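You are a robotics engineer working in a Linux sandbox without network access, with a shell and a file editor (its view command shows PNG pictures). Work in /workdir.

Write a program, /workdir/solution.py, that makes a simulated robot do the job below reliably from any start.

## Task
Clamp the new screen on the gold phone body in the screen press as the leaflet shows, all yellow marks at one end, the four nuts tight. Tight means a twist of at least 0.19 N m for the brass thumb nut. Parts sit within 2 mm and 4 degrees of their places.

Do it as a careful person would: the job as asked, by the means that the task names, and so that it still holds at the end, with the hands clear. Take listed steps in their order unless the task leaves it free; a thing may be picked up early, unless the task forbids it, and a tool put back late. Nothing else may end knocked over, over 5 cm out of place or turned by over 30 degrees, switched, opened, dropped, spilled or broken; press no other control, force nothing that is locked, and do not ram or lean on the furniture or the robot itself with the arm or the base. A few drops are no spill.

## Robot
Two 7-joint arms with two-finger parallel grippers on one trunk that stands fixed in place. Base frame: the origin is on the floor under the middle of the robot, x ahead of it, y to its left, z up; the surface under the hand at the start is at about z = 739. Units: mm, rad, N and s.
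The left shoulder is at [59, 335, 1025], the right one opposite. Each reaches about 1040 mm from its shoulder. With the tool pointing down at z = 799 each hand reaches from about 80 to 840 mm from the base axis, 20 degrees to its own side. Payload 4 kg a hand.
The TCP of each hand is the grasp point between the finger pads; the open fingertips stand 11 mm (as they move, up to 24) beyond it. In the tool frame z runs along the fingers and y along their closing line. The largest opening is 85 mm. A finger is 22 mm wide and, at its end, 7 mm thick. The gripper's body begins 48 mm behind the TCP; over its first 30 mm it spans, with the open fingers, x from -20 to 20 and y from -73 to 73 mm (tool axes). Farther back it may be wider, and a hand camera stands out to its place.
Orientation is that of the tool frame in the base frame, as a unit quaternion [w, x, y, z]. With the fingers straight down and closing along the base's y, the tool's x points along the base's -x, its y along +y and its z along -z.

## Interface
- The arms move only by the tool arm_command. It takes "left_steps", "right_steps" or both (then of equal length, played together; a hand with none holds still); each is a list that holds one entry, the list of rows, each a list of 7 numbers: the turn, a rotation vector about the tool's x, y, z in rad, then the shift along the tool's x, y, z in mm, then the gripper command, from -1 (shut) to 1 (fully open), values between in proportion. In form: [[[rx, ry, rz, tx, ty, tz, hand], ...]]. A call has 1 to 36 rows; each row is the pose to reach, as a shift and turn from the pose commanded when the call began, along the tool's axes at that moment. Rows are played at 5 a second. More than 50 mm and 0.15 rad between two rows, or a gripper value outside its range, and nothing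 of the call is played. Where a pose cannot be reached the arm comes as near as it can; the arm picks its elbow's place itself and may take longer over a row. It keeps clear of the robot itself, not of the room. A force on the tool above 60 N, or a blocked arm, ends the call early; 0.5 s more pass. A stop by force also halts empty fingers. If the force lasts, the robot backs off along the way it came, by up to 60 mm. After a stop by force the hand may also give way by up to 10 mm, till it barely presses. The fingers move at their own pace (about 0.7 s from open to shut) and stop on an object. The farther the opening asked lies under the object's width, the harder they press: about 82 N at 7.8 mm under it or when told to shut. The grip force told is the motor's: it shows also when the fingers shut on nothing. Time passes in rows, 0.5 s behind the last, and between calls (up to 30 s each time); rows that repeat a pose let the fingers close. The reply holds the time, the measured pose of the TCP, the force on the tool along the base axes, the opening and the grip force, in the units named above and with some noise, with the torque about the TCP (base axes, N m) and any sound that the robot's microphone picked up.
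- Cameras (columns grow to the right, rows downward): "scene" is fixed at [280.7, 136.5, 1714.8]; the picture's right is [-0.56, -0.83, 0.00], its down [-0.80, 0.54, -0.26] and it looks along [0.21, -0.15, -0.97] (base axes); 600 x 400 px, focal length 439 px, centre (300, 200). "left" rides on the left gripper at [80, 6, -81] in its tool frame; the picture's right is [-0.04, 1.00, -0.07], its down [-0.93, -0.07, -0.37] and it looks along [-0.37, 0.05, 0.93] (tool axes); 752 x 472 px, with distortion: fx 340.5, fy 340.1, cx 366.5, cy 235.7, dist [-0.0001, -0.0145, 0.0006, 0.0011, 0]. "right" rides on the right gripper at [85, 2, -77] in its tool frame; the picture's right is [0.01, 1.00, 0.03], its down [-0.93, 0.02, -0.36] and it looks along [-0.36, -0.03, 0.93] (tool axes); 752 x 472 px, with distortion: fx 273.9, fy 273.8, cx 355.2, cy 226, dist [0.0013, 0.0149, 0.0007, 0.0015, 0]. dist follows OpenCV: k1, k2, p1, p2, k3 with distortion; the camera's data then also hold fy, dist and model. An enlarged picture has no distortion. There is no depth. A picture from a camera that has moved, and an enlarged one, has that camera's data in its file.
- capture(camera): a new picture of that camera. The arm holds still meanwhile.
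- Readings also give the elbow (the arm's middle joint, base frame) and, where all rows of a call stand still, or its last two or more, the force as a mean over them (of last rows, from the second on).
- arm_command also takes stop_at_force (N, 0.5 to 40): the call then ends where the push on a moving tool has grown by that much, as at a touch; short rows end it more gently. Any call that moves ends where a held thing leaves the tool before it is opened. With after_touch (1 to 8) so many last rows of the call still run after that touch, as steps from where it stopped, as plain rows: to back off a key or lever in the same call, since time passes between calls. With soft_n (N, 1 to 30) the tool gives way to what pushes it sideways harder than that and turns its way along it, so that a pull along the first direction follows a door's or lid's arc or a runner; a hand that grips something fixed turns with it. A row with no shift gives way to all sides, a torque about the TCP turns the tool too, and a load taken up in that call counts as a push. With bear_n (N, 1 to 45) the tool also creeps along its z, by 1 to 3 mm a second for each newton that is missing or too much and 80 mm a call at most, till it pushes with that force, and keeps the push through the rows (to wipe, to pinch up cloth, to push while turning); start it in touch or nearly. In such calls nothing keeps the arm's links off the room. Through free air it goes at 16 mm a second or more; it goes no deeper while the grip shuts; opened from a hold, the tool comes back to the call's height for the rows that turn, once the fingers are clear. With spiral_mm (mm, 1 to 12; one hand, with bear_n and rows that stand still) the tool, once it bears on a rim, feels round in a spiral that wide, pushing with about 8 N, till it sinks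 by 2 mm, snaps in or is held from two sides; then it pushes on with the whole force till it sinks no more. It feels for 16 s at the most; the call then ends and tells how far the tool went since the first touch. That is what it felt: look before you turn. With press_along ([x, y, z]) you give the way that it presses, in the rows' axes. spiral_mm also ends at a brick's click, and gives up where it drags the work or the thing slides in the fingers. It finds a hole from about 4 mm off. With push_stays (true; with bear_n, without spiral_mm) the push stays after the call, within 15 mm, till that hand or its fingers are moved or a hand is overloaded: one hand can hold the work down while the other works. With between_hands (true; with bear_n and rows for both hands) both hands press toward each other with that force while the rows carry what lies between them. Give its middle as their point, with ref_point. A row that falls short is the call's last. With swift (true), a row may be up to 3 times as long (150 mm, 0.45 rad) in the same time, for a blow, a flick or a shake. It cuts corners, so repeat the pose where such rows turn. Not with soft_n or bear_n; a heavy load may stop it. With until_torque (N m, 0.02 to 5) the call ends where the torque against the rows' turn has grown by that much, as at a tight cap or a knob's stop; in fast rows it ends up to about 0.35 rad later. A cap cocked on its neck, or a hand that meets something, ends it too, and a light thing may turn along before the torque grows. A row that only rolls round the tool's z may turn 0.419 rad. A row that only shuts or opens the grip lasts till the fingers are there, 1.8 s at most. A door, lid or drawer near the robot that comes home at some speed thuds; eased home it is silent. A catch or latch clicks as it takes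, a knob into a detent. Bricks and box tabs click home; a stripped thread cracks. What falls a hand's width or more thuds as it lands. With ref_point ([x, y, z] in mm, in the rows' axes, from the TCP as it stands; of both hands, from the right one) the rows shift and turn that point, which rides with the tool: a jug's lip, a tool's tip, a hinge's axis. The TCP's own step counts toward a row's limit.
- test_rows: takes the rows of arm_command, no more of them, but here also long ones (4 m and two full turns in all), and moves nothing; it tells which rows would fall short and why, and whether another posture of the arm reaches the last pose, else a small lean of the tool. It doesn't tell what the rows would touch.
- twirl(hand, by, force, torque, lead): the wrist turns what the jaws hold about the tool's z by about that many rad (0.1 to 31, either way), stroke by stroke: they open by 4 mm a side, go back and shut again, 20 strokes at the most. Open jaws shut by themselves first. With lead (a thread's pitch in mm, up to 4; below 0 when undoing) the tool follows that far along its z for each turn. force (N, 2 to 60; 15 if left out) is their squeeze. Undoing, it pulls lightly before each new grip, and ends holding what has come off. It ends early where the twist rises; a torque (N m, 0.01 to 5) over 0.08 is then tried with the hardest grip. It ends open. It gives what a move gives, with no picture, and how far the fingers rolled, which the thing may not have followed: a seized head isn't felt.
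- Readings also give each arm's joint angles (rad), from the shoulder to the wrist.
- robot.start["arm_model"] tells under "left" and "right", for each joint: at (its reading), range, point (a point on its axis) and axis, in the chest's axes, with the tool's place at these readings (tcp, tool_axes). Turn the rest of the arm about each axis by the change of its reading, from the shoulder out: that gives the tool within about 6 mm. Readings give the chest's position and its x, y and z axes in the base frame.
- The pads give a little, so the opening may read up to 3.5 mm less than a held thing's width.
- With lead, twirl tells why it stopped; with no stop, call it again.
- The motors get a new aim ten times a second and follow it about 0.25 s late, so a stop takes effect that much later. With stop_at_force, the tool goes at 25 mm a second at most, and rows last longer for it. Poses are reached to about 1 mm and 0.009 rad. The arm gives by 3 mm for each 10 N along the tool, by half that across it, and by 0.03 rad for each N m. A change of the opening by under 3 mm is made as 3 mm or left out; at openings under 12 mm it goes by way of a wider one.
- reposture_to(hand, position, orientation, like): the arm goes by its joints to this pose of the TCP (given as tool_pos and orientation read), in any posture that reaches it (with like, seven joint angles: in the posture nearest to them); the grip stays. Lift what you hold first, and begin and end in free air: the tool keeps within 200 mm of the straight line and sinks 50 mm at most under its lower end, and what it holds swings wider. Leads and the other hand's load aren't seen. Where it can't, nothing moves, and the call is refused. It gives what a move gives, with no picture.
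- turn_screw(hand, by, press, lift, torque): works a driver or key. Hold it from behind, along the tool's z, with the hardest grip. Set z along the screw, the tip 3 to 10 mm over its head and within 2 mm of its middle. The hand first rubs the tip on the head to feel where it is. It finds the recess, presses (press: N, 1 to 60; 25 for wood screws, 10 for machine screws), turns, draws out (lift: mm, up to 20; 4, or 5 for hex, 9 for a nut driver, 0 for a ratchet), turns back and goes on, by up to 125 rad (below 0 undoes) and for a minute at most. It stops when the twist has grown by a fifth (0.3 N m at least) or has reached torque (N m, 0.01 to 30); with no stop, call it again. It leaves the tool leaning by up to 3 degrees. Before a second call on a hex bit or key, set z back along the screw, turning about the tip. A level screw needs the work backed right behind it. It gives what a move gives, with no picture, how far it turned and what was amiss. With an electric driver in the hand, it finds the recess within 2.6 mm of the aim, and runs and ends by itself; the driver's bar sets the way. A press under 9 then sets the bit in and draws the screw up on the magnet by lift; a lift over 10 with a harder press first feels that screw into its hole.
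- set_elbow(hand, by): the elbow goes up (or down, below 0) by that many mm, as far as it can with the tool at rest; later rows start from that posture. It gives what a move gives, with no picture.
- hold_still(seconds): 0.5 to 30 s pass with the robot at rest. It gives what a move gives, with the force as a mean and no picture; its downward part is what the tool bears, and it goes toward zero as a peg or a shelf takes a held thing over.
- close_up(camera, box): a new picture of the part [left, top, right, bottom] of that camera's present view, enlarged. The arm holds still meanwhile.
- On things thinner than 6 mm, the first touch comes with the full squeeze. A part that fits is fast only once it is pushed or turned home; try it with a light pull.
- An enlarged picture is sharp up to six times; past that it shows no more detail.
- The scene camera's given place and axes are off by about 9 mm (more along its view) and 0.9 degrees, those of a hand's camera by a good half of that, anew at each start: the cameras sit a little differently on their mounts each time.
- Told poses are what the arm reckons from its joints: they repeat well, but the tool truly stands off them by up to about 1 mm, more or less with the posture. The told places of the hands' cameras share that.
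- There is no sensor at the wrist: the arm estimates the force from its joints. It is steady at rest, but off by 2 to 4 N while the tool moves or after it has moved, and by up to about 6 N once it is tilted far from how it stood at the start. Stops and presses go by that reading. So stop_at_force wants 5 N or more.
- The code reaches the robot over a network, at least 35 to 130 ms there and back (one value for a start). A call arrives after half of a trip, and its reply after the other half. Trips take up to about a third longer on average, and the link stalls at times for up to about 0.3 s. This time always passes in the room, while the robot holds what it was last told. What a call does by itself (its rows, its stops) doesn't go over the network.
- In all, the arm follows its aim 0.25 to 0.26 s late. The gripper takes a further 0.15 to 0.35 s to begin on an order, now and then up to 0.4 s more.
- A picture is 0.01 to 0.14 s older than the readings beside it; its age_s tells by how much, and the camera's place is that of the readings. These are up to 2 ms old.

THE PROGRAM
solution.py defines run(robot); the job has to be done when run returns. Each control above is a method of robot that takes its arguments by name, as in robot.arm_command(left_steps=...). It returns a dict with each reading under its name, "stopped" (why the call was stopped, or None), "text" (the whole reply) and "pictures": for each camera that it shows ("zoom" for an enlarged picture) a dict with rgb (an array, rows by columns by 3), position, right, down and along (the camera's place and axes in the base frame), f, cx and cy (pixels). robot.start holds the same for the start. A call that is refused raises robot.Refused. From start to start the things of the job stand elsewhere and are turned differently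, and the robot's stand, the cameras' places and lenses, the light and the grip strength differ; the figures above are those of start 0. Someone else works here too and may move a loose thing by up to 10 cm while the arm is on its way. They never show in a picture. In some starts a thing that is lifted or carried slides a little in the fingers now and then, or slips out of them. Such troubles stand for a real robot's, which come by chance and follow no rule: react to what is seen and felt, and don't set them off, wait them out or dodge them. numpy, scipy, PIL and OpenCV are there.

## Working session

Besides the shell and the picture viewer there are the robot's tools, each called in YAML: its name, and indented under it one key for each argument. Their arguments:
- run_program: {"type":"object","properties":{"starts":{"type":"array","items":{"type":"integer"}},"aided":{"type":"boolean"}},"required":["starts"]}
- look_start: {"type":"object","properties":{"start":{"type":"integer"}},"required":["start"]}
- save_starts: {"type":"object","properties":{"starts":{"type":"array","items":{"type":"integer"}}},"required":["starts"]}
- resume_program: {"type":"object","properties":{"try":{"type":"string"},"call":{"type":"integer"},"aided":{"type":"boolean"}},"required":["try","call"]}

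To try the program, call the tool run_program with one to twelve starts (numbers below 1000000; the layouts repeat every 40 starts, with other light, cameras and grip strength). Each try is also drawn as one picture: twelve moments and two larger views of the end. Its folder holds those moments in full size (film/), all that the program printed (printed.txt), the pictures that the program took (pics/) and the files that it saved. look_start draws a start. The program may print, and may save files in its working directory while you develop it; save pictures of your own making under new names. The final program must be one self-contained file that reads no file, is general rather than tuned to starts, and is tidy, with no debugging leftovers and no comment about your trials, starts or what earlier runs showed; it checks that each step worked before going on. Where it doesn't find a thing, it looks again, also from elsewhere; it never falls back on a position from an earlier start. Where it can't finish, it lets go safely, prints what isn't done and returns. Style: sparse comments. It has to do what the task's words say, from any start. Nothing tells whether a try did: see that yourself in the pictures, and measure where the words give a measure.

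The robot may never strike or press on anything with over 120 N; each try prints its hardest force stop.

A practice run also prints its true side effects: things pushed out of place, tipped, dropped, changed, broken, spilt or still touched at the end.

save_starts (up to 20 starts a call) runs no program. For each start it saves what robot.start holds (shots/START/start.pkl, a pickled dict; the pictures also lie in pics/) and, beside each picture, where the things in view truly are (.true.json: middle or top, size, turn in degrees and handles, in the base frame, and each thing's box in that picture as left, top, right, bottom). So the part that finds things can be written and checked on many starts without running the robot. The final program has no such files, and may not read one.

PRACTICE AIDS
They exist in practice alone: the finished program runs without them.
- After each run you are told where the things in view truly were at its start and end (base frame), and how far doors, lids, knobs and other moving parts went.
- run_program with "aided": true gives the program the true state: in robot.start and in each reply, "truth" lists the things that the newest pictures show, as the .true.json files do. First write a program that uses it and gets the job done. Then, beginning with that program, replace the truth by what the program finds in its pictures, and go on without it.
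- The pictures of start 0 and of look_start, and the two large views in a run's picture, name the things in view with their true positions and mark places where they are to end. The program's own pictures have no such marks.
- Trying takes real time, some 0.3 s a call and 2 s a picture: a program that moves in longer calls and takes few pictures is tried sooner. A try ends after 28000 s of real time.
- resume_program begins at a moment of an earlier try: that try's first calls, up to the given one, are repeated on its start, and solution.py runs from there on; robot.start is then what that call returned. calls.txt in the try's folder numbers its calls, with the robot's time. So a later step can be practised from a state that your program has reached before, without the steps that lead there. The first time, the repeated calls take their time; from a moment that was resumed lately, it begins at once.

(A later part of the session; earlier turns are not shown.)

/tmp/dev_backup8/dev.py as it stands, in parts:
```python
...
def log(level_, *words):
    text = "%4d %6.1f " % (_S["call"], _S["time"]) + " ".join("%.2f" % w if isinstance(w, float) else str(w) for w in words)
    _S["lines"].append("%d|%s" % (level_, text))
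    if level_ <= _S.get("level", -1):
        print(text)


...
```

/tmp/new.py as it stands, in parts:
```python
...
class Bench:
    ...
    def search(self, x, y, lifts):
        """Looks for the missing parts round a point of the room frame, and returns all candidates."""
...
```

View /workdir/runs/033_start12345/film.png

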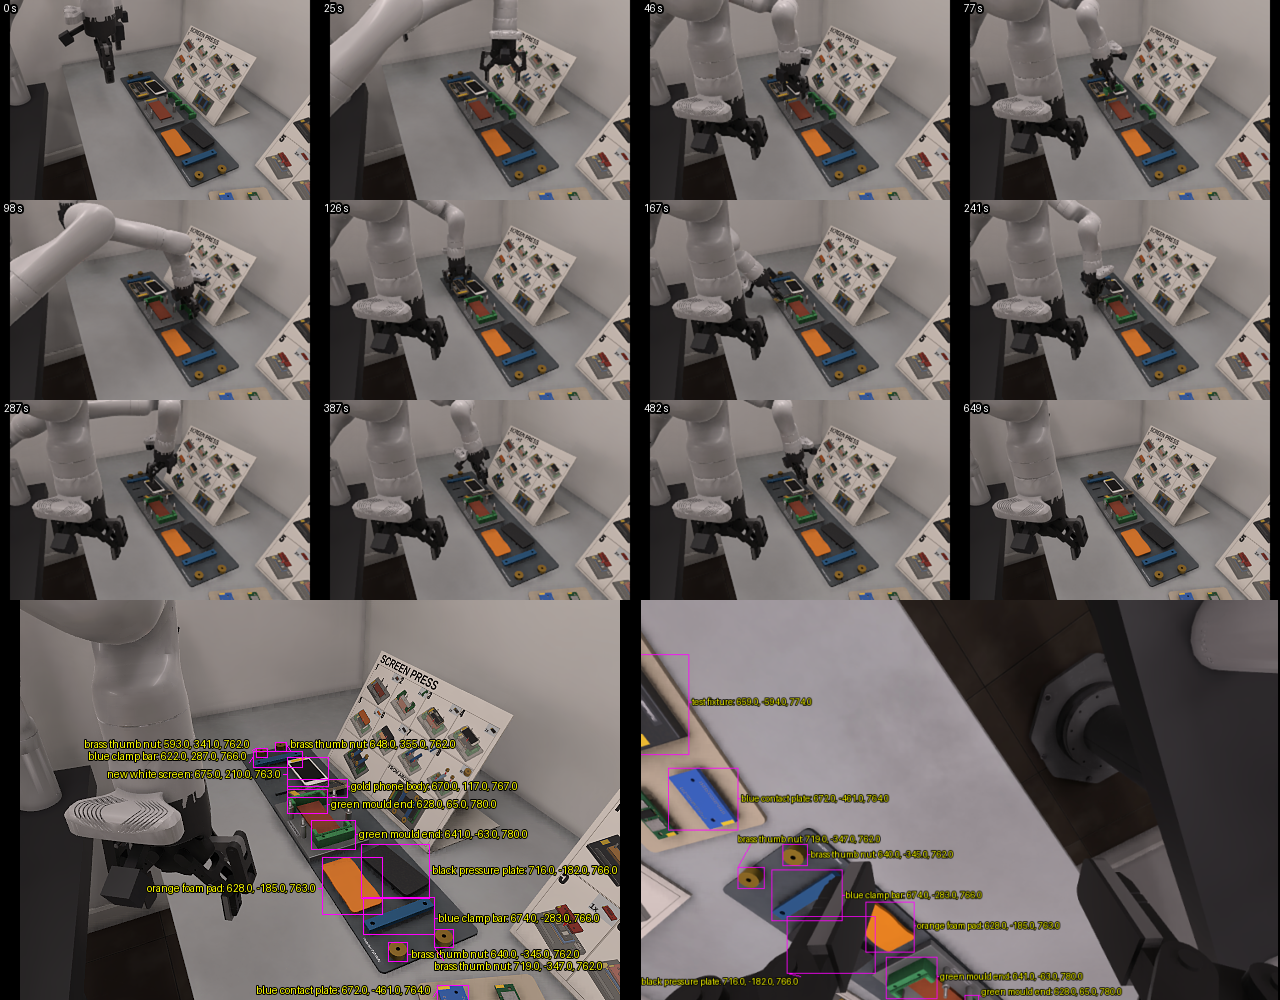

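```bash
cd /workdir && cat dev/mkresume.py; python - <<'E'
import glob,re,numpy as np
np.set_printoptions(precision=2,suppress=True,linewidth=200)
n=0;early=0;F=[]
for f in sorted(glob.glob('runs/0[23]*/log.txt')):
    last=None
    for l in open(f):
        m=re.search(r'twist \[(.*?)\] \[(.*?)\]',l)
        if m: last=np.array(m[1].split(),float),np.array(m[2].split(),float)
        m=re.search(r'tight\? (\w+) ([\d.]+)',l)
        if m:
            if last is not None:
                t=last[0];n+=1
                acc=[j for j in range(2,len(t)+1) if np.any(np.cumsum(t[:j][::-1])[1:]/np.arange(2,j+1)>0.19+0.325/np.sqrt(np.arange(2,j+1)))]
                if m[1]!='True' or (acc and acc[0]<len(t)) or len(t)>7: print(f[5:-8],m[1],m[2],t[1:],'%.1f'%np.ptp(last[1]),'ACC %d'%(acc[0]-1) if acc else '')
            last=None
print(n)
E
```

```text
# mkresume.py run call exp.py : solution.py = current parts + the bench's state at that call + experiment(job)
import sys,base64,subprocess;sys.path.insert(0,'/workdir/dev')
from rp import *
G,job,fits=replay(sys.argv[1],int(sys.argv[2]));b=job.bench
L=lambda a:None if a is None else np.array(a).tolist()
st=dict(scale=float(b.scale),press=L(b.press),room=L(b.room),parts=[(p.kind,L(p.pose),None if p.seat is None else G['SEATS'].index(p.seat)) for p in b.parts],
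  hands=[dict({k:L(getattr(h,k)) for k in('aim','grip','mount','camera_fix','press','hold','parked')},part=b.parts.index(h.part) if h.part in b.parts else None) for h in b.hands])
open('/tmp/state.py','w').write('''
_STATE=%r
def _run(robot):
    robot.start["pictures"]={c:robot.capture(camera=c)["pictures"][c] for c in("left","right")}
    robot.start["arm_model"]={c:dict(point=[0,(58.5,335*k,0)]) for c,k in(("left",1),("right",-1))}
    job=Job(robot);b=job.bench;b.resize(_STATE["scale"]);b.press=np.array(_STATE["press"]);b.room=np.array(_STATE["room"])
    for k,p,s in _STATE["parts"]:
        b.parts.append(Part(k,b.shapes[k],np.array(p)));b.parts[-1].seat=None if s is None else SEATS[s]
    for h,s in zip(b.hands,_STATE["hands"]):
        for k,v in s.items(): setattr(h,k,np.array(v) if isinstance(v,list) else v)
        h.part=None if s["part"] is None else b.parts[s["part"]]
    experiment(job)
'''%st)
subprocess.run(['python','/workdir/build.py','/tmp/state.py',*sys.argv[3:]])
020_start2 False 465.00 [ 0.1  -0.07 -0.02  0.03] 0.0 
020_start2 False 945.00 [-0.01  0.1   0.04 -0.01] 0.0 
020_start2 False 990.00 [0.2  0.04 0.1  0.05] 0.0 
020_start2 False 1215.00 [-0.02  0.07  0.04  0.07] 0.0 
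020_start2 False 1282.50 [0.09 0.12 0.08 0.15] 0.0 
020_start7 False 1207.50 [ 0.04  0.23  0.06  0.08 -0.08 -0.03  0.03 -0.    0.05  0.13  0.05] 0.0 
020_start7 False 2445.00 [ 0.33  0.21  0.34  0.3  -0.18] 1.3 
020_start7 True 2452.50 [0.41 0.4  0.42 0.76] 0.3 ACC 3
020_start9 False 142.50 [-0.02  0.06 -0.21  0.04 -0.11 -0.22  0.01  0.06 -0.05 -0.28 -0.14] 0.8 
020_start9 False 465.00 [-0.15 -0.25 -0.   -0.19] 0.0 
020_start9 False 862.50 [0.05 0.09 0.2  0.23 0.15] 0.0 
020_start9 False 975.00 [ 0.11 -0.03 -0.07  0.07] 0.0 
020_start9 False 1050.00 [-0.04  0.09  0.15  0.1 ] 0.0 
020_start9 False 1290.00 [-0.04  0.16 -0.03  0.13] 0.0 
020_start9 False 1395.00 [ 0.02  0.15  0.09  0.24 -0.01  0.15] 0.0 
020_start9 False 1597.50 [0.22 0.05 0.19 0.04] 0.0 
020_start9 False 1687.50 [ 0.07  0.15 -0.05  0.17] 0.0 
020_start9 False 1695.00 [-0.24 -0.14  0.06 -0.03] 0.0 
020_start9 False 1882.50 [ 0.13 -0.14 -0.21 -0.02] 0.0 
020_start9 False 2115.00 [-0.01  0.06  0.07  0.18] 0.0 
020_start9 False 922.50 [ 0.24  0.17  0.06  0.01  0.03  0.04  0.03 -0.11 -0.14  0.03 -0.02] 0.0 
020_start9 False 1335.00 [-0.11  0.01  0.08  0.14] 0.0 
020_start9 False 2040.00 [-0.05 -0.07  0.02 -0.16] 0.0 
021_start0 True 1815.00 [ 0.13  0.29  0.3   0.51  0.15 -0.16  0.41  0.5 ] 1.9 ACC 8
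021_start15 False 675.00 [0.05 0.04 0.   0.07] 0.0 
021_start15 False 1057.50 [0.11 0.06 0.09 0.17] 0.0 
021_start15 False 1102.50 [ 0.15 -0.06  0.05  0.03] 0.0 
021_start15 False 1387.50 [0.19 0.24 0.29 0.19 0.2  0.12 0.09] 0.0 
021_start15 False 2152.50 [-0.06 -0.19  0.02  0.17] 0.0 
021_start15 False 2002.50 [ 0.07  0.18  0.09  0.19  0.13  0.14  0.04  0.04 -0.01] 0.0 
021_start16 True 1672.50 [0.3  0.54 0.69] 0.0 ACC 2
021_start16 False 1342.50 [0.11 0.12 0.15 0.08] 0.0 
021_start18 True 2302.50 [ 0.22 -0.03 -0.03  0.32  0.36  0.44  0.61] 1.5 ACC 7
021_start18 False 1072.50 [ 0.04 -0.08 -0.13 -0.21] 0.0 
021_start4 False 570.00 [ 0.06 -0.06  0.01 -0.01] 0.0 
021_start8 False 727.50 [-0.05  0.1  -0.02  0.1 ] 0.0 
021_start8 False 637.50 [ 0.13 -0.09  0.04  0.11] 0.0 
024_start12 True 2107.50 [-0.1  -0.    0.13  0.49  0.23  0.46  0.49] 0.0 ACC 6
024_start12 False 2055.00 [-0.06 -0.09 -0.03 -0.02] 0.0 
024_start12 True 2115.00 [0.38 0.46 0.54] 0.0 ACC 2
024_start12 False 240.00 [0.02 0.02 0.14 0.06] 0.0 
024_start12 False 2032.50 [-0.    0.02 -0.03  0.04] 0.0 
024_start12 True 2115.00 [0.3  0.44 0.25 0.53 0.64] 0.0 ACC 4
024_start15 False 345.00 [ 0.38  0.3   0.31  0.28  0.2   0.19  0.02 -0.01 -0.    0.06 -0.02] 0.0 
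024_start15 False 1815.00 [ 0.19  0.13  0.07 -0.08 -0.04 -0.04  0.   -0.13] 0.0 
024_start15 False 390.00 [-0.03  0.03  0.01  0.01] 0.0 
024_start15 False 997.50 [0.   0.   0.09 0.12] 0.0 
024_start15 False 1740.00 [ 0.1   0.17  0.2   0.18  0.19  0.01 -0.05 -0.09 -0.06 -0.05 -0.  ] 0.0 
028_start20 True 1980.00 [-0.05  0.09  0.23  0.45  0.35  0.39  0.84] 1.6 ACC 6
028_start21 True 1695.00 [ 0.36  0.35  0.02 -0.39  0.06  0.56  0.58] 2.0 ACC 7
028_start21 False 1545.00 [0.06 0.13 0.07 0.06] 0.0 
028_start22 False 1132.50 [ 0.03 -0.05 -0.1  -0.16] 0.0 
028_start23 True 1942.50 [-0.26  0.07  0.14  0.15  0.2   0.54  0.62] 1.5 ACC 7
028_start26 False 960.00 [0.07 0.09 0.07 0.08] 0.0 
028_start26 False 1095.00 [ 0.11  0.22  0.21  0.12  0.16 -0.12 -0.11 -0.14  0.04  0.11  0.15] 0.0 
028_start27 False 1882.50 [ 0.14  0.06 -0.07 -0.07] 0.0 
028_start27 False 255.00 [ 0.18  0.15  0.21  0.05  0.05  0.12 -0.04  0.03  0.09  0.2   0.06] 0.0 
028_start27 False 615.00 [-0.09 -0.02 -0.03 -0.1 ] 0.0 
028_start27 False 742.50 [-0.12 -0.01 -0.   -0.  ] 0.0 
028_start27 True 2197.50 [0.14 0.33 0.23 0.6  0.71] 0.0 ACC 4
029_start1003 False 712.50 [0.09 0.09 0.2  0.15 0.21 0.09 0.15 0.07 0.17 0.13] 0.0 
029_start1003 False 1545.00 [ 0.2   0.2  -0.08 -0.18  0.02  0.03  0.03  0.04 -0.01 -0.04 -0.11] 0.0 
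029_start12345 False 1042.50 [-0.12 -0.03  0.01 -0.05] 0.0 
029_start12345 False 1140.00 [-0.15  0.12 -0.17 -0.07] 0.0 
029_start12345 False 1320.00 [ 0.03  0.07 -0.03 -0.  ] 0.0 
029_start2019 False 547.50 [-0.01  0.08  0.1   0.  ] 0.0 
029_start213 False 330.00 [ 0.08  0.02 -0.04 -0.05] 0.0 
029_start213 False 292.50 [0.16 0.07 0.1  0.01] 0.0 
029_start213 False 405.00 [0.23 0.31 0.24 0.22 0.15 0.13 0.21 0.3  0.25 0.18 0.3 ] 0.0 
029_start266 False 1185.00 [0.02 0.02 0.17 0.2  0.17 0.01 0.11 0.04 0.02 0.23 0.13] 0.0 
029_start266 True 2137.50 [0.05 0.12 0.09 0.2  0.3  0.19 0.42 0.52] 1.2 ACC 8
029_start266 False 1927.50 [ 0.    0.   -0.01  0.  ] 0.0 
029_start41 False 982.50 [ 0.1  -0.   -0.13 -0.04] 0.0 
029_start41 False 202.50 [ 0.2   0.15  0.07  0.24  0.04  0.24  0.05 -0.15  0.21  0.14 -0.04] 0.0 
029_start5026 True 2137.50 [0.   0.08 0.36 0.38 0.23 0.1  0.11 0.29 0.45 0.37 0.4 ] 1.7 ACC 11
029_start5026 False 210.00 [ 0.05 -0.13  0.01 -0.15] 0.0 
029_start5026 False 255.00 [-0.07  0.19 -0.16 -0.07] 0.0 
029_start5026 False 360.00 [ 0.19  0.16  0.08 -0.01 -0.22 -0.1   0.02 -0.01] 0.0 
029_start5026 True 2205.00 [0.29 0.04 0.17 0.48 0.31 0.31 0.39] 1.7 ACC 7
029_start5026 False 1357.50 [-0.06 -0.13  0.03 -0.14] 0.0 
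029_start5026 False 1987.50 [ 0.   -0.07 -0.11  0.07] 0.0 
029_start5026 False 2032.50 [ 0.1  -0.09 -0.05  0.01] 0.0 
029_start54321 True 1717.50 [0.16 0.41 0.08 0.68 0.64] 0.0 ACC 4
029_start54321 False 547.50 [-0.16 -0.11 -0.05  0.04] 0.0 
029_start54321 False 982.50 [0.01 0.02 0.04 0.01] 0.0 
029_start54321 False 1417.50 [ 0.09 -0.03  0.03 -0.01] 0.0 
029_start54321 False 1620.00 [-0.1   0.28 -0.31  0.12] 0.0 
029_start54321 False 210.00 [ 0.14  0.2  -0.01  0.02 -0.12  0.08  0.24  0.34  0.02  0.18  0.35] 0.0 
029_start54321 False 1477.50 [-0.04 -0.04  0.05  0.02] 0.0 
029_start54321 False 1650.00 [ 0.11 -0.03  0.02  0.05] 0.0 
029_start54321 False 1717.50 [-0.01  0.14  0.05  0.07] 0.0 
029_start54321 True 1807.50 [0.43 0.21 0.51 0.52] 0.7 ACC 3
029_start7777 False 1057.50 [ 0.14 -0.04 -0.02 -0.08] 0.0 
029_start7777 True 2055.00 [ 0.33  0.29  0.16 -0.09  0.28  0.3   0.19  0.35  0.45] 1.6 
029_start7777 True 2107.50 [ 0.42  0.36  0.34  0.23 -0.09 -0.22  0.21  0.5   0.4 ] 1.6 ACC 9
029_start99842 False 1132.50 [ 0.08  0.18  0.02  0.33 -0.02 -0.01  0.07  0.24 -0.04  0.09] 0.0 
033_start33 False 825.00 [0.09 0.05 0.16 0.04] 0.0 
033_start33 False 2070.00 [0.67 0.31] 0.0 ACC 2
033_start33 False 645.00 [-0.05 -0.06  0.    0.05] 0.0 
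033_start34 False 1695.00 [0.16 0.36 0.44 0.29 0.11] 1.2 
033_start36 False 1680.00 [-0.33 -0.11 -0.07 -0.  ] 0.0 
033_start36 False 1950.00 [0.65 0.25] 0.0 ACC 2
033_start36 False 862.50 [ 0.02  0.15 -0.03 -0.04] 0.0 
033_start99842 False 975.00 [0.13 0.13 0.06 0.07] 0.0 
033_start99842 False 1455.00 [ 0.21 -0.08  0.24  0.12  0.28 -0.06  0.04  0.09  0.08 -0.03 -0.06] 0.5 
263
```

```bash
cd /workdir && ls && wc -l dev/p*.py && md5sum /tmp/final_031.py && cat build.py
```

```text
build.py
dev
mont.py
pics
runs
shots
solution.py
start0
summ.py
summ2.py
  322 dev/p1.py
  246 dev/p2.py
  178 dev/p3.py
  373 dev/p4.py
  561 dev/p5.py
 1680 total
fe4733b20efa858f2db28b53d14c8b13  /tmp/final_031.py
import sys
src=''.join(open(f'/workdir/dev/p{i}.py').read().rstrip('\n')+'\n\n\n' for i in (1,2,3,4,5)).rstrip('\n')+'\n'
if 'final' in sys.argv:
    import re
    src=''.join(l for l in src.splitlines(True) if not l.rstrip().endswith('# DEV'))
    src=re.sub(r'\n{4,}','\n\n\n',src)
else:
    src+=open('/workdir/dev/dev.py').read()
    for f in sys.argv[1:]: src+=open(f).read()
open('/workdir/solution.py','w').write(src)
compile(src,'solution.py','exec')
print(len(src.splitlines()),'lines')
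```

```bash
cd /workdir && cat dev/p5.py
```

```text
# ---------------------------------------------------------------- planning

# Ways to hold a part: x, y and yaw of the pinch, width, depth of the fingertips, cost.
SHIFTS = (0, -7, 7, -20, 20, -35, 35)
PINCHES = dict(
    mould=[*((x, 0, 0, 13.9, 12, abs(x) / 15) for x in (0, -11, 11)),
           *((0, y, 90, 75.8, 12, 2) for y in (2, 8, 16)),
           *((x, y, 90, 8.3, 12, 4) for x in (-33.75, 33.75) for y in (20, 23, 26))],
    body=[(x, 0, 0, 58, depth, abs(x) / 7 + 7 - depth) for x in SHIFTS for depth in (7, 5)],
    screen=[(x, 0, 0, 58, depth, abs(x) / 7 + cost)
            for x in SHIFTS for depth, cost in ((4, 0), (5, 0.8), (2.6, 2.8))],
    foam=[(x, 0, 0, 56.8, 5, abs(x) / 5) for x in SHIFTS],
    plate=[(x, 0, 0, 56.8, depth, abs(x) / 7 + 7 - depth) for x in SHIFTS for depth in (7, 5)],
    bar=[(x, 0, 0, 20, 5.8, abs(x) / 10) for x in SHIFTS],
    nut=[(0, 0, yaw, 25, depth, 11.5 - depth) for depth in (11.5, 7) for yaw in range(0, 180, 30)])
TILTS = (0, -7, 7, -14, 14, -21, 21, -28, 28)
LEANS = (0, -2.5, 2.5, -5, 5, -8, 8)
TIPS = [*((0, tilt, 0) for tilt in (0, -25, 25, -55, 55, -80, 80)),
        *((lean, 0, 0) for lean in (-20, 20, -40, 40))]
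Grasp = namedtuple("Grasp", "pinch pose width opening")
Leg = namedtuple("Leg", "hand part grasp place aside")


def pinch_pose(pinch, scale, flip=0, tilt=0, lean=0):
    """The tool in the part's frame; it tilts about the closing line and leans across it."""
    x, y, yaw, width, depth, _ = pinch
    sines = np.abs(np.sin(np.radians((tilt, lean))))
    tips = scale * np.array([x, y, -depth - width / 2 * sines[1]]) + (0, 0, PAD * sines[0])
    return (level(*tips, yaw + flip) @ frame(turn=(lean, 0, 0)) @ pointing_down(0, tilt)
            @ frame((0, 0, -fingertip(width * scale))))


def rough_pinches(points):
    """Cost, tool pose and width of pinches that close along y round the points."""
    shifts = (0, -15, 15, -38, 38) if points[:, 0].max() > 45 else (0,)
    for shift, depth, tilt in itertools.product(shifts, (22, 11, 3), (-42, -28, -14, 0, 14, 22, 29, 35)):
        _, across, up = points[np.abs(points[:, 0] - shift) < PAD + 2].T
        tips = max(up.min() + 1.5, up.max() - depth)
        across = across[up > tips - depth / 4]
        width, corner = np.ptp(across), np.clip(tilt / 6, -5, 5)
        height = tips + (PAD - abs(corner)) * abs(np.sin(np.radians(tilt)))
        if 6 < width < WIDEST - 2.5 and height < up.max() - 2.5:
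            pose = (level(shift, across.min() + width / 2, height) @ pointing_down(0, tilt)
                    @ frame((-corner, 0, -fingertip(width))))
            yield abs(shift) / 10 + abs(tilt) / 20 + 30 / depth, pose, width


def crowding(obstacles, pose, opening):
    points = apply(pose, hand_points(opening))
    near = obstacles[beyond_faces(obstacles, points[::8]).max(1).min(1) < 30]
    gap = clearance(near, points) if len(near) else 30
    return max(0, 4 - gap) if gap > 0.7 else np.inf


def strain_at(bench, hand, pose):
    sideways = apply(pose, [(0, 0, 0), (0, 0, -WRIST)])[:, 1] - bench.room[1, 3]
    if min(hand.sign * sideways) < -150 or not hand.reaches(pose):
        return np.inf
    return max(hand.strain(pose), hand.strain(bench.lifted(pose, 5)))


class Planner:
    """Chooses the legs that bring a part to one seat."""

    def __init__(self, bench, seat):
        self.bench, self.kind = bench, seat.kind
        self.places = [level(*bench.scale * np.array(seat[1:4]), seat.yaw + turn)
                       for turn in range(0, 360, PERIOD[seat.kind])]
        self.failures, self.detours = Counter(), 0

    def grasps(self, part):
        """Pairs of cost and grasp for an upright part."""
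        scale = self.bench.scale
        tilt_cost = (2 if part.shape.height < 6 else 1) / 7
        lean_cost = 0.8 if part.kind in ("body", "plate", "bar") else 2
        for pinch, flip, tilt, lean in itertools.product(PINCHES[part.kind], (0, 180), TILTS, LEANS):
            pose, width = pinch_pose(pinch, scale, flip, tilt, lean), pinch[3] * scale
            cost = (pinch[5] + 2 * self.failures[pinch]
                    + max(-tilt, 1.5 * tilt) * tilt_cost + abs(lean) * lean_cost)
            for spare, extra_cost in ((11, 0), (6, 2)):
                if width + spare < WIDEST + 2:
                    yield cost + extra_cost, Grasp(pinch, pose, width, min(int(width + spare), WIDEST))

    def ways_to_seat(self, part):
        return ((cost, grasp, self.places) for cost, grasp in self.grasps(part))

    def ways_aside(self, part):
        places = self.bench.free_places(part, np.eye(4))
        return ((cost, grasp, places) for cost, grasp in self.grasps(part))

    def ways_to_tip(self, part):
        """Ways that tip a fallen part toward upright as they lay it aside."""
        points = part.outline()
        x, y = part.pose[:2, int(abs(part.pose[2, 0]) > 0.8)]
        for yaw in range(0, 360, 30 if part.kind == "nut" and slant(part.pose) > 160 else 90):
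            axes = level(*(points.min(0) + points.max(0)) / 2, np.degrees(np.arctan2(y, x)) + yaw)
            lying, local = inv(axes) @ part.pose, apply(inv(axes), points)
            for tip in (frame(turn=turn) for turn in TIPS):
                places, heights = self.bench.free_places(part, tip @ lying), apply(tip, local)[:, 2]
                for index, (cost, pose, width) in enumerate(rough_pinches(local)):
                    grasp = Grasp((yaw, index), inv(lying) @ pose, width, min(int(width + 10), WIDEST))
                    cost += slant(tip @ lying) / 5 + np.ptp(heights) / 4 + 2 * self.failures[grasp.pinch]
                    if apply(tip @ pose, hand_points(int(width + 7)))[:, 2].min() > heights.min():
                        yield cost, grasp, places
                        yield cost + 4, grasp._replace(opening=min(int(width + 5), WIDEST)), places

    def ways_to_push(self, part):
        """Ways for the shut fingers to push a part clear that lies too near the press for a pinch."""
        solids = part.solids()
        for index, (axes, place, cramped) in enumerate(self.bench.slides(part)):
            local = apply(inv(axes), part.outline())
            rear = local[np.argsort(local[:, 0] + 999 * (np.abs(local[:, 1]) > PAD))[:8]]
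            for side, yaw, tilt in itertools.product((0, -7, 7), range(0, 360, 90), TILTS):
                height = rear[:, 2].min() + min(3, part.shape.height / 2) + PAD * abs(np.sin(np.radians(tilt)))
                tool = pointing_down(yaw, tilt) @ frame((0, 0, -fingertip(0)))
                poses = (axes @ frame((rear[0, 0] - gap, side, height)) @ tool for gap in itertools.count(10))
                pose = next(pose for pose in poses if clearance(solids, apply(pose, hand_points(0))) > 2.5)
                cost = abs(tilt) / 7 + abs(side) / 4 + 5 * cramped + 4 * self.failures[index]
                yield cost, Grasp(index, inv(part.pose) @ pose, 0, 0), [place]

    def easiest(self, parts, ways):
        """The least effort with which one of the parts goes one of its ways, and that leg."""
        bench, least, best = self.bench, np.inf, None
        aside = ways != self.ways_to_seat
        for part, hand in itertools.product(parts, bench.hands):
            before, after = bench.obstacles(), bench.obstacles([part])
            for cost, grasp, places in sorted(ways(part), key=lambda way: way[0]):
                if cost >= least:
                    break
                start = part.pose @ grasp.pose
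                roll = hand.posture(start)[2]
                cost += 0.7 * hand.parked + strain_at(bench, hand, start) + abs(roll - hand.roll) / 300
                if cost < least:
                    cost += crowding(before, start, grasp.opening)
                for place in places if cost < least else ():
                    end = bench.press @ place @ grasp.pose
                    effort = (cost + strain_at(bench, hand, end) + norm((end - start)[:2, 3]) / 100
                              + abs(hand.posture(end)[2] - roll) / 150)
                    if effort < least:
                        effort += min(gap + crowding(after, raised(end, gap), int(grasp.width + 7))
                                      for gap in {0, 9 * aside})
                    if effort < least and all(map(hand.reaches, hand.route(*map(bench.lifted, (start, end))))):
                        least, best = effort, Leg(hand, part, grasp, place, aside)
        log(1, "plan", self.kind, ways.__name__, "%.1f" % least, *([best.hand.side, "w %.0f/%d" % best.grasp[2:4], best.grasp.pose[:3, 3], *["tilt %.0f lean %.0f roll %.0f |" % (*np.degrees(np.arcsin((p @ best.grasp.pose)[2, :2])), best.hand.posture(p @ best.grasp.pose)[2]) for p in (best.part.pose, bench.press @ best.place)], bench.where(bench.press @ best.place)] if best else []))  # DEV
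        return least, best

    def next_leg(self):
        bench = self.bench
        if not bench.loose(self.kind):
            bench.survey()
        parts = list(filter(bench.on_press, bench.loose(self.kind))) or bench.loose(self.kind)
        if not parts:
            raise GiveUp(f"no {self.kind} was found")
        upright = [part for part in parts if slant(part.pose) < 45]
        effort, leg = self.easiest(upright, self.ways_to_seat)
        if effort > 16 + 10 * self.detours:
            detour, first = self.easiest(upright, self.ways_aside)
            if detour + 6 < effort:
                self.detours += 1
                return first
        for ways in (self.ways_to_tip, self.ways_to_push):
            leg = leg or self.easiest(parts, ways)[1]
        if not leg:
            raise GiveUp(f"the {self.kind} cannot be reached")
        return leg


ARC_STEP = 7.5


def turning_arc(hand, axis, grasp_pose):
    """The longest row of reachable tool poses that turns a nut clockwise."""
    poses = [axis @ level(0, 0, 0, -yaw) @ grasp_pose for yaw in np.arange(0, 720, ARC_STEP)]
    arcs = [list(arc) for easy, arc in itertools.groupby(poses, hand.reaches) if easy]
    return max(arcs, key=len, default=[])


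def nearest_index(arc, pose):
    if len(arc) < 8:
        raise Retry("the hand cannot turn it there")
    return int(np.argmin([norm(turn_of(inv(pose) @ each)) for each in arc]))


# --------------------------------------------------------------------- job

BUNCHED = 22
NUT_WIDTH, NUT_TRAVEL = 25, 7.5
TIGHT, SNUG, AMPLE = 0.19, 0.3, 0.42
NUDGES = ((0, 0), (0, 0), (0.8, 0), (-0.8, 0), (0, 0.8), (0, -0.8))


class Job:
    def __init__(self, robot):
        self.mishaps = (Retry, robot.Refused)
        self.bench = Bench(robot)
        self.least_support, self.under_way = 0, False

    def work(self):
        bench = self.bench
        bench.find_press()
        for hand in bench.hands[::-1]:
            if not any(bench.calibrate(hand) for _ in range(3)):
                raise GiveUp("the press could not be measured")
            bench.search(-190 * hand.sign, 20, [0])
        bench.survey()
        for seat in SEATS:
            self.fill(seat)

    def fill(self, seat):
        """Gets a part into the seat, and looks for it anew whenever it ends elsewhere."""
        planner = Planner(self.bench, seat)
        for attempt in range(14):
            self.least_support = max(0.55, 0.72 - 0.06 * attempt)
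            leg = planner.next_leg()
            try:
                view = self.approach(leg)
                if not leg.aside:
                    self.fit(leg, view, seat.entry * self.bench.scale, planner.failures)
                    leg.part.seat, leg.part.pose = seat, self.bench.press @ leg.place
                    return
                if leg.grasp.width:
                    self.pick(leg, planner.failures)
                    self.lay_down(leg.hand, leg.place)
                else:
                    self.push(leg, planner.failures)
            except self.mishaps as trouble:
                print(f"Trying the {seat.kind} again: {trouble}")
                log(0, "RETRY", seat.kind, trouble)  # DEV
                self.free(leg.hand)
            self.bench.find_again(leg.part)
        raise GiveUp(f"the {seat.kind} could not be fitted")

    def fit(self, leg, view, entry, failures):
        """Seats the part; one that has fallen into its seat is taken up again and set down by hand."""
        hand, is_nut = leg.hand, leg.part.kind == "nut"
        fallen, self.under_way = self.under_way, False
        if fallen or not self.sits(leg, view, NUT_TRAVEL):
            self.pick(leg, failures)
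            if is_nut:
                self.start_thread(hand, raised(leg.place, NUT_TRAVEL), entry)
            else:
                self.under_way = True
                self.set_down(hand, leg.place, entry)
                self.under_way = False
                self.release(hand)
        if is_nut:
            self.run_down(hand, leg.part, hand.press @ leg.place)
        if not self.sits(leg, self.locate(hand, leg.part, 2, FINE)):
            raise Retry("it does not sit in its place")

    def locate(self, hand, part, lean, reaches):
        """Measures a part that lies under the hand."""
        bench = self.bench
        points = part.surroundings(14)
        view = hand.look(np.r_[points, bench.landmarks()] if bench.on_press(part) else points)
        others, upright = bench.solids([part]), np.abs(part.pose[2, :3]) > 0.7
        slack = np.r_[np.where(upright, 1.5, 5), np.where(upright, 5, lean)]
        guesses = [part.pose @ frame((x, 0, 0)) for x in (0, -6, 6)]
        pose, support = best_fit(view, part.shape, guesses, slack, others, reaches)
        share = colour_share(view, part.shape.patches[0], pose, others)
        log(1, "locate", part.kind, bench.where(pose), "%.2f c%.2f" % (support, share), (inv(part.pose) @ pose)[:3, 3], turn_of(inv(part.pose) @ pose), truth(Part(part.kind, part.shape, pose)))  # DEV
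        if support < self.least_support or share < 0.3:
            raise Retry("it is not where it was")
        part.pose = pose
        return view

    def sits(self, leg, view, thread_left=0):
        """Whether the part is in its seat; a nut may still have that much thread to go."""
        bench, part = self.bench, leg.part
        if not bench.on_press(part):
            return False
        error = inv(bench.press_in(view) @ leg.place) @ part.pose
        aside, above = norm(error[:2, 3]), error[2, 3]
        log(0, "placed", part.kind, "off", error[:3, 3], turn_of(error))  # DEV
        if part.kind == "nut":
            return aside < 4 and -4 < above < thread_left + 2.5 and slant(error) < 12
        if part.shape.give and colour_share(view, *part.shape.patches, part.pose, bench.solids([part])) < 0.85:
            return False
        return aside < 1.5 and abs(above) < 2.5 and max(abs(heading(error)), slant(error)) < 3

    def approach(self, leg):
        expected = leg.part.pose @ leg.grasp.pose
        leg.hand.grip = leg.grasp.opening
        self.bench.travel(leg.hand, self.bench.lifted(expected))
        view = self.locate(leg.hand, leg.part, 0.4, NEAR)
        change = inv(expected) @ leg.part.pose @ leg.grasp.pose
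        if norm(change[:3, 3]) > 6 or norm(turn_of(change)) > 6:
            raise Retry("it lies differently")
        return view

    def pick(self, leg, failures):
        hand, part, grasp = leg[:3]
        goal = part.pose @ grasp.pose
        short = goal @ frame((0, 0, -12))
        failures[grasp.pinch] += 1
        if hand.feel([raised(short, 25), short, goal], 5, 9) and hand.pose[2, 3] > goal[2, 3] + 1.5:
            raise Retry("the fingers met something")
        hand.hold = self.bunch_up(leg) if part.kind == "foam" else self.pinch(leg)
        hand.part, hand.grasp = part, grasp
        if hand.feel([raised(hand.aim, 15)], 5, 13):
            self.check_hold(hand)
            self.release(hand)
            raise Retry("it is stuck")
        failures[grasp.pinch] -= 1

    def pinch(self, leg):
        hand, part, grasp = leg[:3]
        hand.set_grip(grasp.width - (5.5 if part.kind == "nut" else 4.5))
        while leg.aside and hand.grip > 0 and not hand.pinches() and not hand.deflected():
            hand.set_grip(hand.grip - 12)
        log(1, "gripped", part.kind, "%.1f" % grasp.width, hand.opening, hand.force, hand.pose[:3, 3] - (part.pose @ grasp.pose)[:3, 3])  # DEV
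        if not hand.pinches() or hand.deflected() or hand.opening > grasp.width + 2.5 + 5 * leg.aside:
            hand.set_grip(grasp.opening)
            raise Retry("the fingers did not get hold")
        return inv(grasp.pose)

    def bunch_up(self, leg):
        """The foam is too limp for a pinch, so the fingertips skim its bed and gather it."""
        bench, (hand, part, grasp) = self.bench, leg[:3]
        narrow, grazing = BUNCHED * bench.scale, 50 * bench.scale
        over_screen = (hand.aim - hand.press)[2, 3] - fingertip(grasp.width) - SCREEN_TOP * bench.scale
        if hand.feel([raised(hand.aim, -max(0, over_screen) if bench.on_press(part) else -20)], 1.5, 6):
            hand.follow([raised(hand.aim, fingertip(grazing) - fingertip(grasp.opening))])
        for _ in range(4):
            hand.set_grip(grazing)
            if hand.squeeze < 25:
                break
            hand.set_grip(grasp.opening)
            hand.follow([raised(hand.aim, 1.2)])
        else:
            raise Retry("something hard lies between the fingers")
        for opening in np.linspace(grazing, narrow, 3)[1:]:
            hand.set_grip(opening)
        log(1, "bunched", hand.opening, hand.force, truth(part))  # DEV
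        return inv(grasp.pose @ frame((0, 0, fingertip(grasp.width) - fingertip(narrow) - 1.5)))

    def push(self, leg, failures):
        hand, part, grasp = leg[:3]
        failures[grasp.pinch] += 1
        start = part.pose @ grasp.pose
        if hand.feel([raised(start, 25), start], 4, 8):
            hand.follow([raised(hand.aim, 1.5)])
        hand.feel([level(*(self.bench.press @ leg.place - part.pose)[:2, 3], 0) @ hand.aim], 3, 12)
        log(1, "pushed", hand.pose[:3, 3] - start[:3, 3], hand.force)  # DEV
        part.pose = level(*(hand.pose - start)[:2, 3], 0) @ part.pose
        self.withdraw(hand)

    def check_hold(self, hand):
        hand.part.pose = hand.pose @ hand.hold
        if hand.part.kind != "foam" and not hand.pinches():
            hand.part = None
            raise Retry("it slipped out of the fingers")

    def carry(self, hand, pose):
        """Takes the held part over the pose, clear of everything."""
        outline = apply(hand.hold, hand.part.shape.edges[:, :3])
        droop = 25 * (hand.part.kind == "foam")
        try:
            for goal in (hand.aim, pose @ inv(hand.hold)):
                hand.move(self.bench.lifted(goal, max(droop, -min(outline @ goal[2, :3]) - 35)))
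        finally:
            self.check_hold(hand)

    def sight(self, hand, landmarks=()):
        """Measures how the part lies in the fingers; the foam only has to show its full width beside them."""
        self.check_hold(hand)
        part = hand.part
        view = hand.look([*part.surroundings(12), *landmarks])
        others = self.bench.solids([part])
        if part.kind == "foam":
            wings = self.bench.scale * np.c_[ring(4, 30) + hand.grasp.pinch[:2], np.zeros(4)]
            support = colour_share(view, ("orange", wings), part.pose, others)
            log(1, "sight foam c%.2f" % support, truth(part))  # DEV
            if support < 0.3:
                hand.part = None
                raise Retry("it slipped out of the fingers")
        else:
            closing = np.abs(hand.hold[1, :3]) > 0.7
            slack = np.r_[np.where(closing, 0.5, 2), np.where(closing, 5, 2)]
            guesses = [hand.pose @ frame((x, 0, 0), (0, turn, 0)) @ hand.hold
                       for x, turn in itertools.product((0, -6, 6), (0, -8, 8))]
            pose, support = best_fit(view, part.shape, guesses, slack, others)
            log(1, "sight", part.kind, "%.2f c%.2f" % (support, colour_share(view, part.shape.patches[0], pose, others)), (inv(part.pose) @ pose)[:3, 3], turn_of(inv(part.pose) @ pose), truth(Part(part.kind, part.shape, pose)))  # DEV
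        if support < self.least_support - 0.04:
            raise Retry("it lies askew in the fingers")
        if part.kind != "foam":
            part.pose, hand.hold = pose, hand.mount @ inv(view.told) @ pose
        return view

    def lower(self, hand, pose, entry):
        """Feels the held part down to the pose; tells whether it, or a fingertip under it, got there."""
        goal = pose @ inv(hand.hold)
        underside = apply(pose, hand.part.shape.edges[:, :3])[:, 2].min()
        overhang = underside - apply(goal, hand_points(int(hand.opening)))[:, 2].min()
        overrun = dict(foam=0, nut=6).get(hand.part.kind, 3)
        way = [raised(goal, entry + 2), raised(goal, -overrun)]
        for _ in range(3):
            hand.feel(way, 2, 8)
            self.check_hold(hand)
            height = hand.pose[2, 3] - goal[2, 3]
            log(1, "down", hand.part.kind, hand.pose[:3, 3] - goal[:3, 3], hand.force)  # DEV
            if height < np.clip(entry / 3, 1.7, 3.5) or abs(height - overhang) < 1.5:
                return True
            way = [raised(hand.aim, -height - overrun)]
        return False

    def set_down(self, hand, place, entry):
        """Lowers the held part until it rests at a place in the press."""
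        bench = self.bench
        self.carry(hand, hand.press @ place)
        target = bench.press_in(self.sight(hand, bench.landmarks())) @ place
        for x, y in NUDGES:
            hand.feel([raised(target @ inv(hand.hold), entry + 4)], 5, 10)
            self.sight(hand)
            if self.lower(hand, target @ frame((x, y, 0)), entry):
                hand.part.pose = target
                return
        raise Retry("it does not go in")

    def lay_down(self, hand, place):
        target = self.bench.press @ place
        self.carry(hand, target)
        hand.feel([raised(target @ inv(hand.hold), 12)], 5, 10)
        self.lower(hand, target, 9)
        self.release(hand, 26)

    def release(self, hand, back=10):
        if hand.part.kind == "foam":
            for opening in np.linspace(hand.grip, hand.grasp.width, 4)[1:]:
                hand.set_grip(opening)
        hand.set_grip(hand.opening + 7.5)
        hand.part = None
        self.withdraw(hand, back)

    def withdraw(self, hand, back=10):
        if self.bench.lifted(hand.aim)[2, 3] > hand.aim[2, 3] + 4:
            steps = [hand.aim @ frame((0, 0, -way)) for way in np.linspace(0, back, 1 + back // 8)[1:]]
            hand.follow([*steps, *hand.route(steps[-1], self.bench.lifted(steps[-1]))])

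    def free(self, hand):
        """Lays down what the hand still holds, and lifts it clear."""
        def effort(place):
            pose = bench.press @ place @ inv(hand.hold)
            return (strain_at(bench, hand, pose) + abs(hand.posture(pose)[2] - hand.roll) / 90
                    + norm((pose - hand.pose)[:3, 3]) / 100)

        bench = self.bench
        if hand.part:
            attitude = np.eye(4) if slant(hand.hold) > 135 else frame(turn=turn_of(hand.pose @ hand.hold))
            for place in sorted(bench.free_places(hand.part, attitude), key=effort)[:9:4]:
                try:
                    self.lay_down(hand, place)
                except self.mishaps as trouble:
                    print(f"While laying a part down: {trouble}")
                if not hand.part:
                    break
            else:
                raise GiveUp(f"the {hand.part.kind} cannot be laid down")
        self.withdraw(hand)

    def start_thread(self, hand, place, entry):
        """Sets the held nut on its stud, gives it half a turn and tries it with a light pull."""
        arc = turning_arc(hand, hand.press @ place, inv(hand.hold))
        start = arc[max(0, min(nearest_index(arc, hand.aim), len(arc) - 26))]
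        self.set_down(hand, inv(hand.press) @ start @ hand.hold, entry)
        axis = hand.part.pose
        arc = turning_arc(hand, axis, inv(axis) @ raised(hand.aim, (hand.pose - hand.aim)[2, 3] - 2))
        at = nearest_index(arc, hand.aim)
        hand.follow([*hand.route(hand.aim, arc[at]), *arc[at + 1:at + 26]], until_torque=SNUG)
        hand.follow([hand.pose])
        self.check_hold(hand)
        z0 = hand.pose[2, 3]  # DEV
        if not hand.feel([raised(hand.aim, 8)], 1.5, 8):
            raise Retry("the thread did not take it")
        log(0, "pulled", hand.pose[2, 3] - z0, hand.force, "height", (hand.part.pose - axis)[2, 3] + NUT_TRAVEL)  # DEV
        hand.part = None
        hand.set_grip(hand.opening + 9)

    def run_down(self, hand, nut, seat):
        """Turns the nut stroke by stroke until it is tight; a true twist vanishes as the fingers let go."""
        scale = self.bench.scale
        width, travel = NUT_WIDTH * scale, np.clip((nut.pose - seat)[2, 3], 0, NUT_TRAVEL)
        axis = raised(level(*seat[:3, 3]), travel)
        arcs = [turning_arc(hand, axis, pinch_pose(PINCHES["nut"][0], scale, 0, tilt))
                for tilt in (0, -12, -20, -27)]
        arc = max(arcs, key=lambda arc: len(arc) + (slant(arc[0]) / 4 if arc else 0))
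        at, turned = nearest_index(arc, hand.aim), 120
        stride = 3 if slant(arc[0]) > 179 else 1
        log(1, "arc", len(arc) * ARC_STEP, 180 - slant(arc[0]))  # DEV
        hand.move(arc[at])
        idle_twists = []
        for _ in range(50):
            stroke = [raised(pose, -min(turned / 360, travel)) for pose in arc]
            idle_twists.append(hand.twist)
            hand.follow(stroke[:at + 1:stride][::-1])
            idle_twists.append(hand.twist)
            hand.set_grip(width - 7)
            if not hand.pinches():
                hand.set_grip(width + 8)
                raise Retry("it came off the stud")
            enough = TIGHT if turned / 360 > travel + 1 else SNUG
            resisted = hand.follow(stroke[stride::stride], until_torque=enough)
            steps_left = len(arc) - nearest_index(arc, hand.aim)
            log(1, "stroke", (len(arc) - steps_left) * ARC_STEP, turned, (resisted or "")[:60], hand.opening, hand.force, hand.twist, truth(nut))  # DEV
            tight = resisted and self.pull_up(hand, axis, steps_left, np.mean(idle_twists))
            twist = hand.twist
            hand.set_grip(width + 8)
            tight = tight and twist - hand.twist > enough
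            at = nearest_index(arc, hand.aim)
            turned += at * ARC_STEP
            if resisted:  # DEV
                log(0, "tight?", tight, turned, truth(nut))  # DEV
            if _S.get("quick"):  # DEV
                tight, travel = True, min(travel, 2.2)  # DEV
            if tight:
                nut.pose = raised(axis, -travel)
                self.withdraw(hand)
                return
            if turned / 360 > travel + 3.5:
                break
            if resisted:
                hand.move(stroke[at])
        raise Retry("it does not get tight")

    def pull_up(self, hand, axis, steps, idle_twist):
        """Turns on in small steps with the hardest grip, and tells whether the nut is tight.

        The twist reading is noisy, so it must either be ample, or be backed up by
        the fingers being forced apart as they ride over the corners of the nut.
        """
        if steps < 5:
            return False
        hand.set_grip(0)
        twists, openings = [0], [hand.opening]
        for step in range(min(steps, 11)):
            hand.follow([axis @ level(0, 0, 0, -yaw) @ inv(axis) @ hand.aim for yaw in (3, 6)])
            twists.append(hand.twist - idle_twist)
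            openings.append(hand.opening)
            peak = np.convolve(twists, (0.5, 0.5), "valid").max()
            log(1, "twist", np.array(twists), np.array(openings), "%.2f base %.2f" % (peak, idle_twist))  # DEV
            if peak > AMPLE or (peak > TIGHT and hand.opening > min(openings) + 0.8):
                return True
            if step > 2 and peak < 0.7 * TIGHT and np.ptp(openings) < 0.5:
                break
        return False


def run(robot):
    job = Job(robot)
    try:
        job.work()
    except (GiveUp, *job.mishaps) as reason:
        filled = [part.seat for part in job.bench.parts]
        left = ", ".join(seat.kind for seat in SEATS if seat not in filled)
        print(f"Not done, as {reason}. Still to fit: {left}.")
    for hand in job.bench.hands:
        try:
            job.free(hand)
            job.bench.park(hand)
        except (GiveUp, *job.mishaps) as reason:
            print(f"The {hand.side} hand is not clear, as {reason}.")
```

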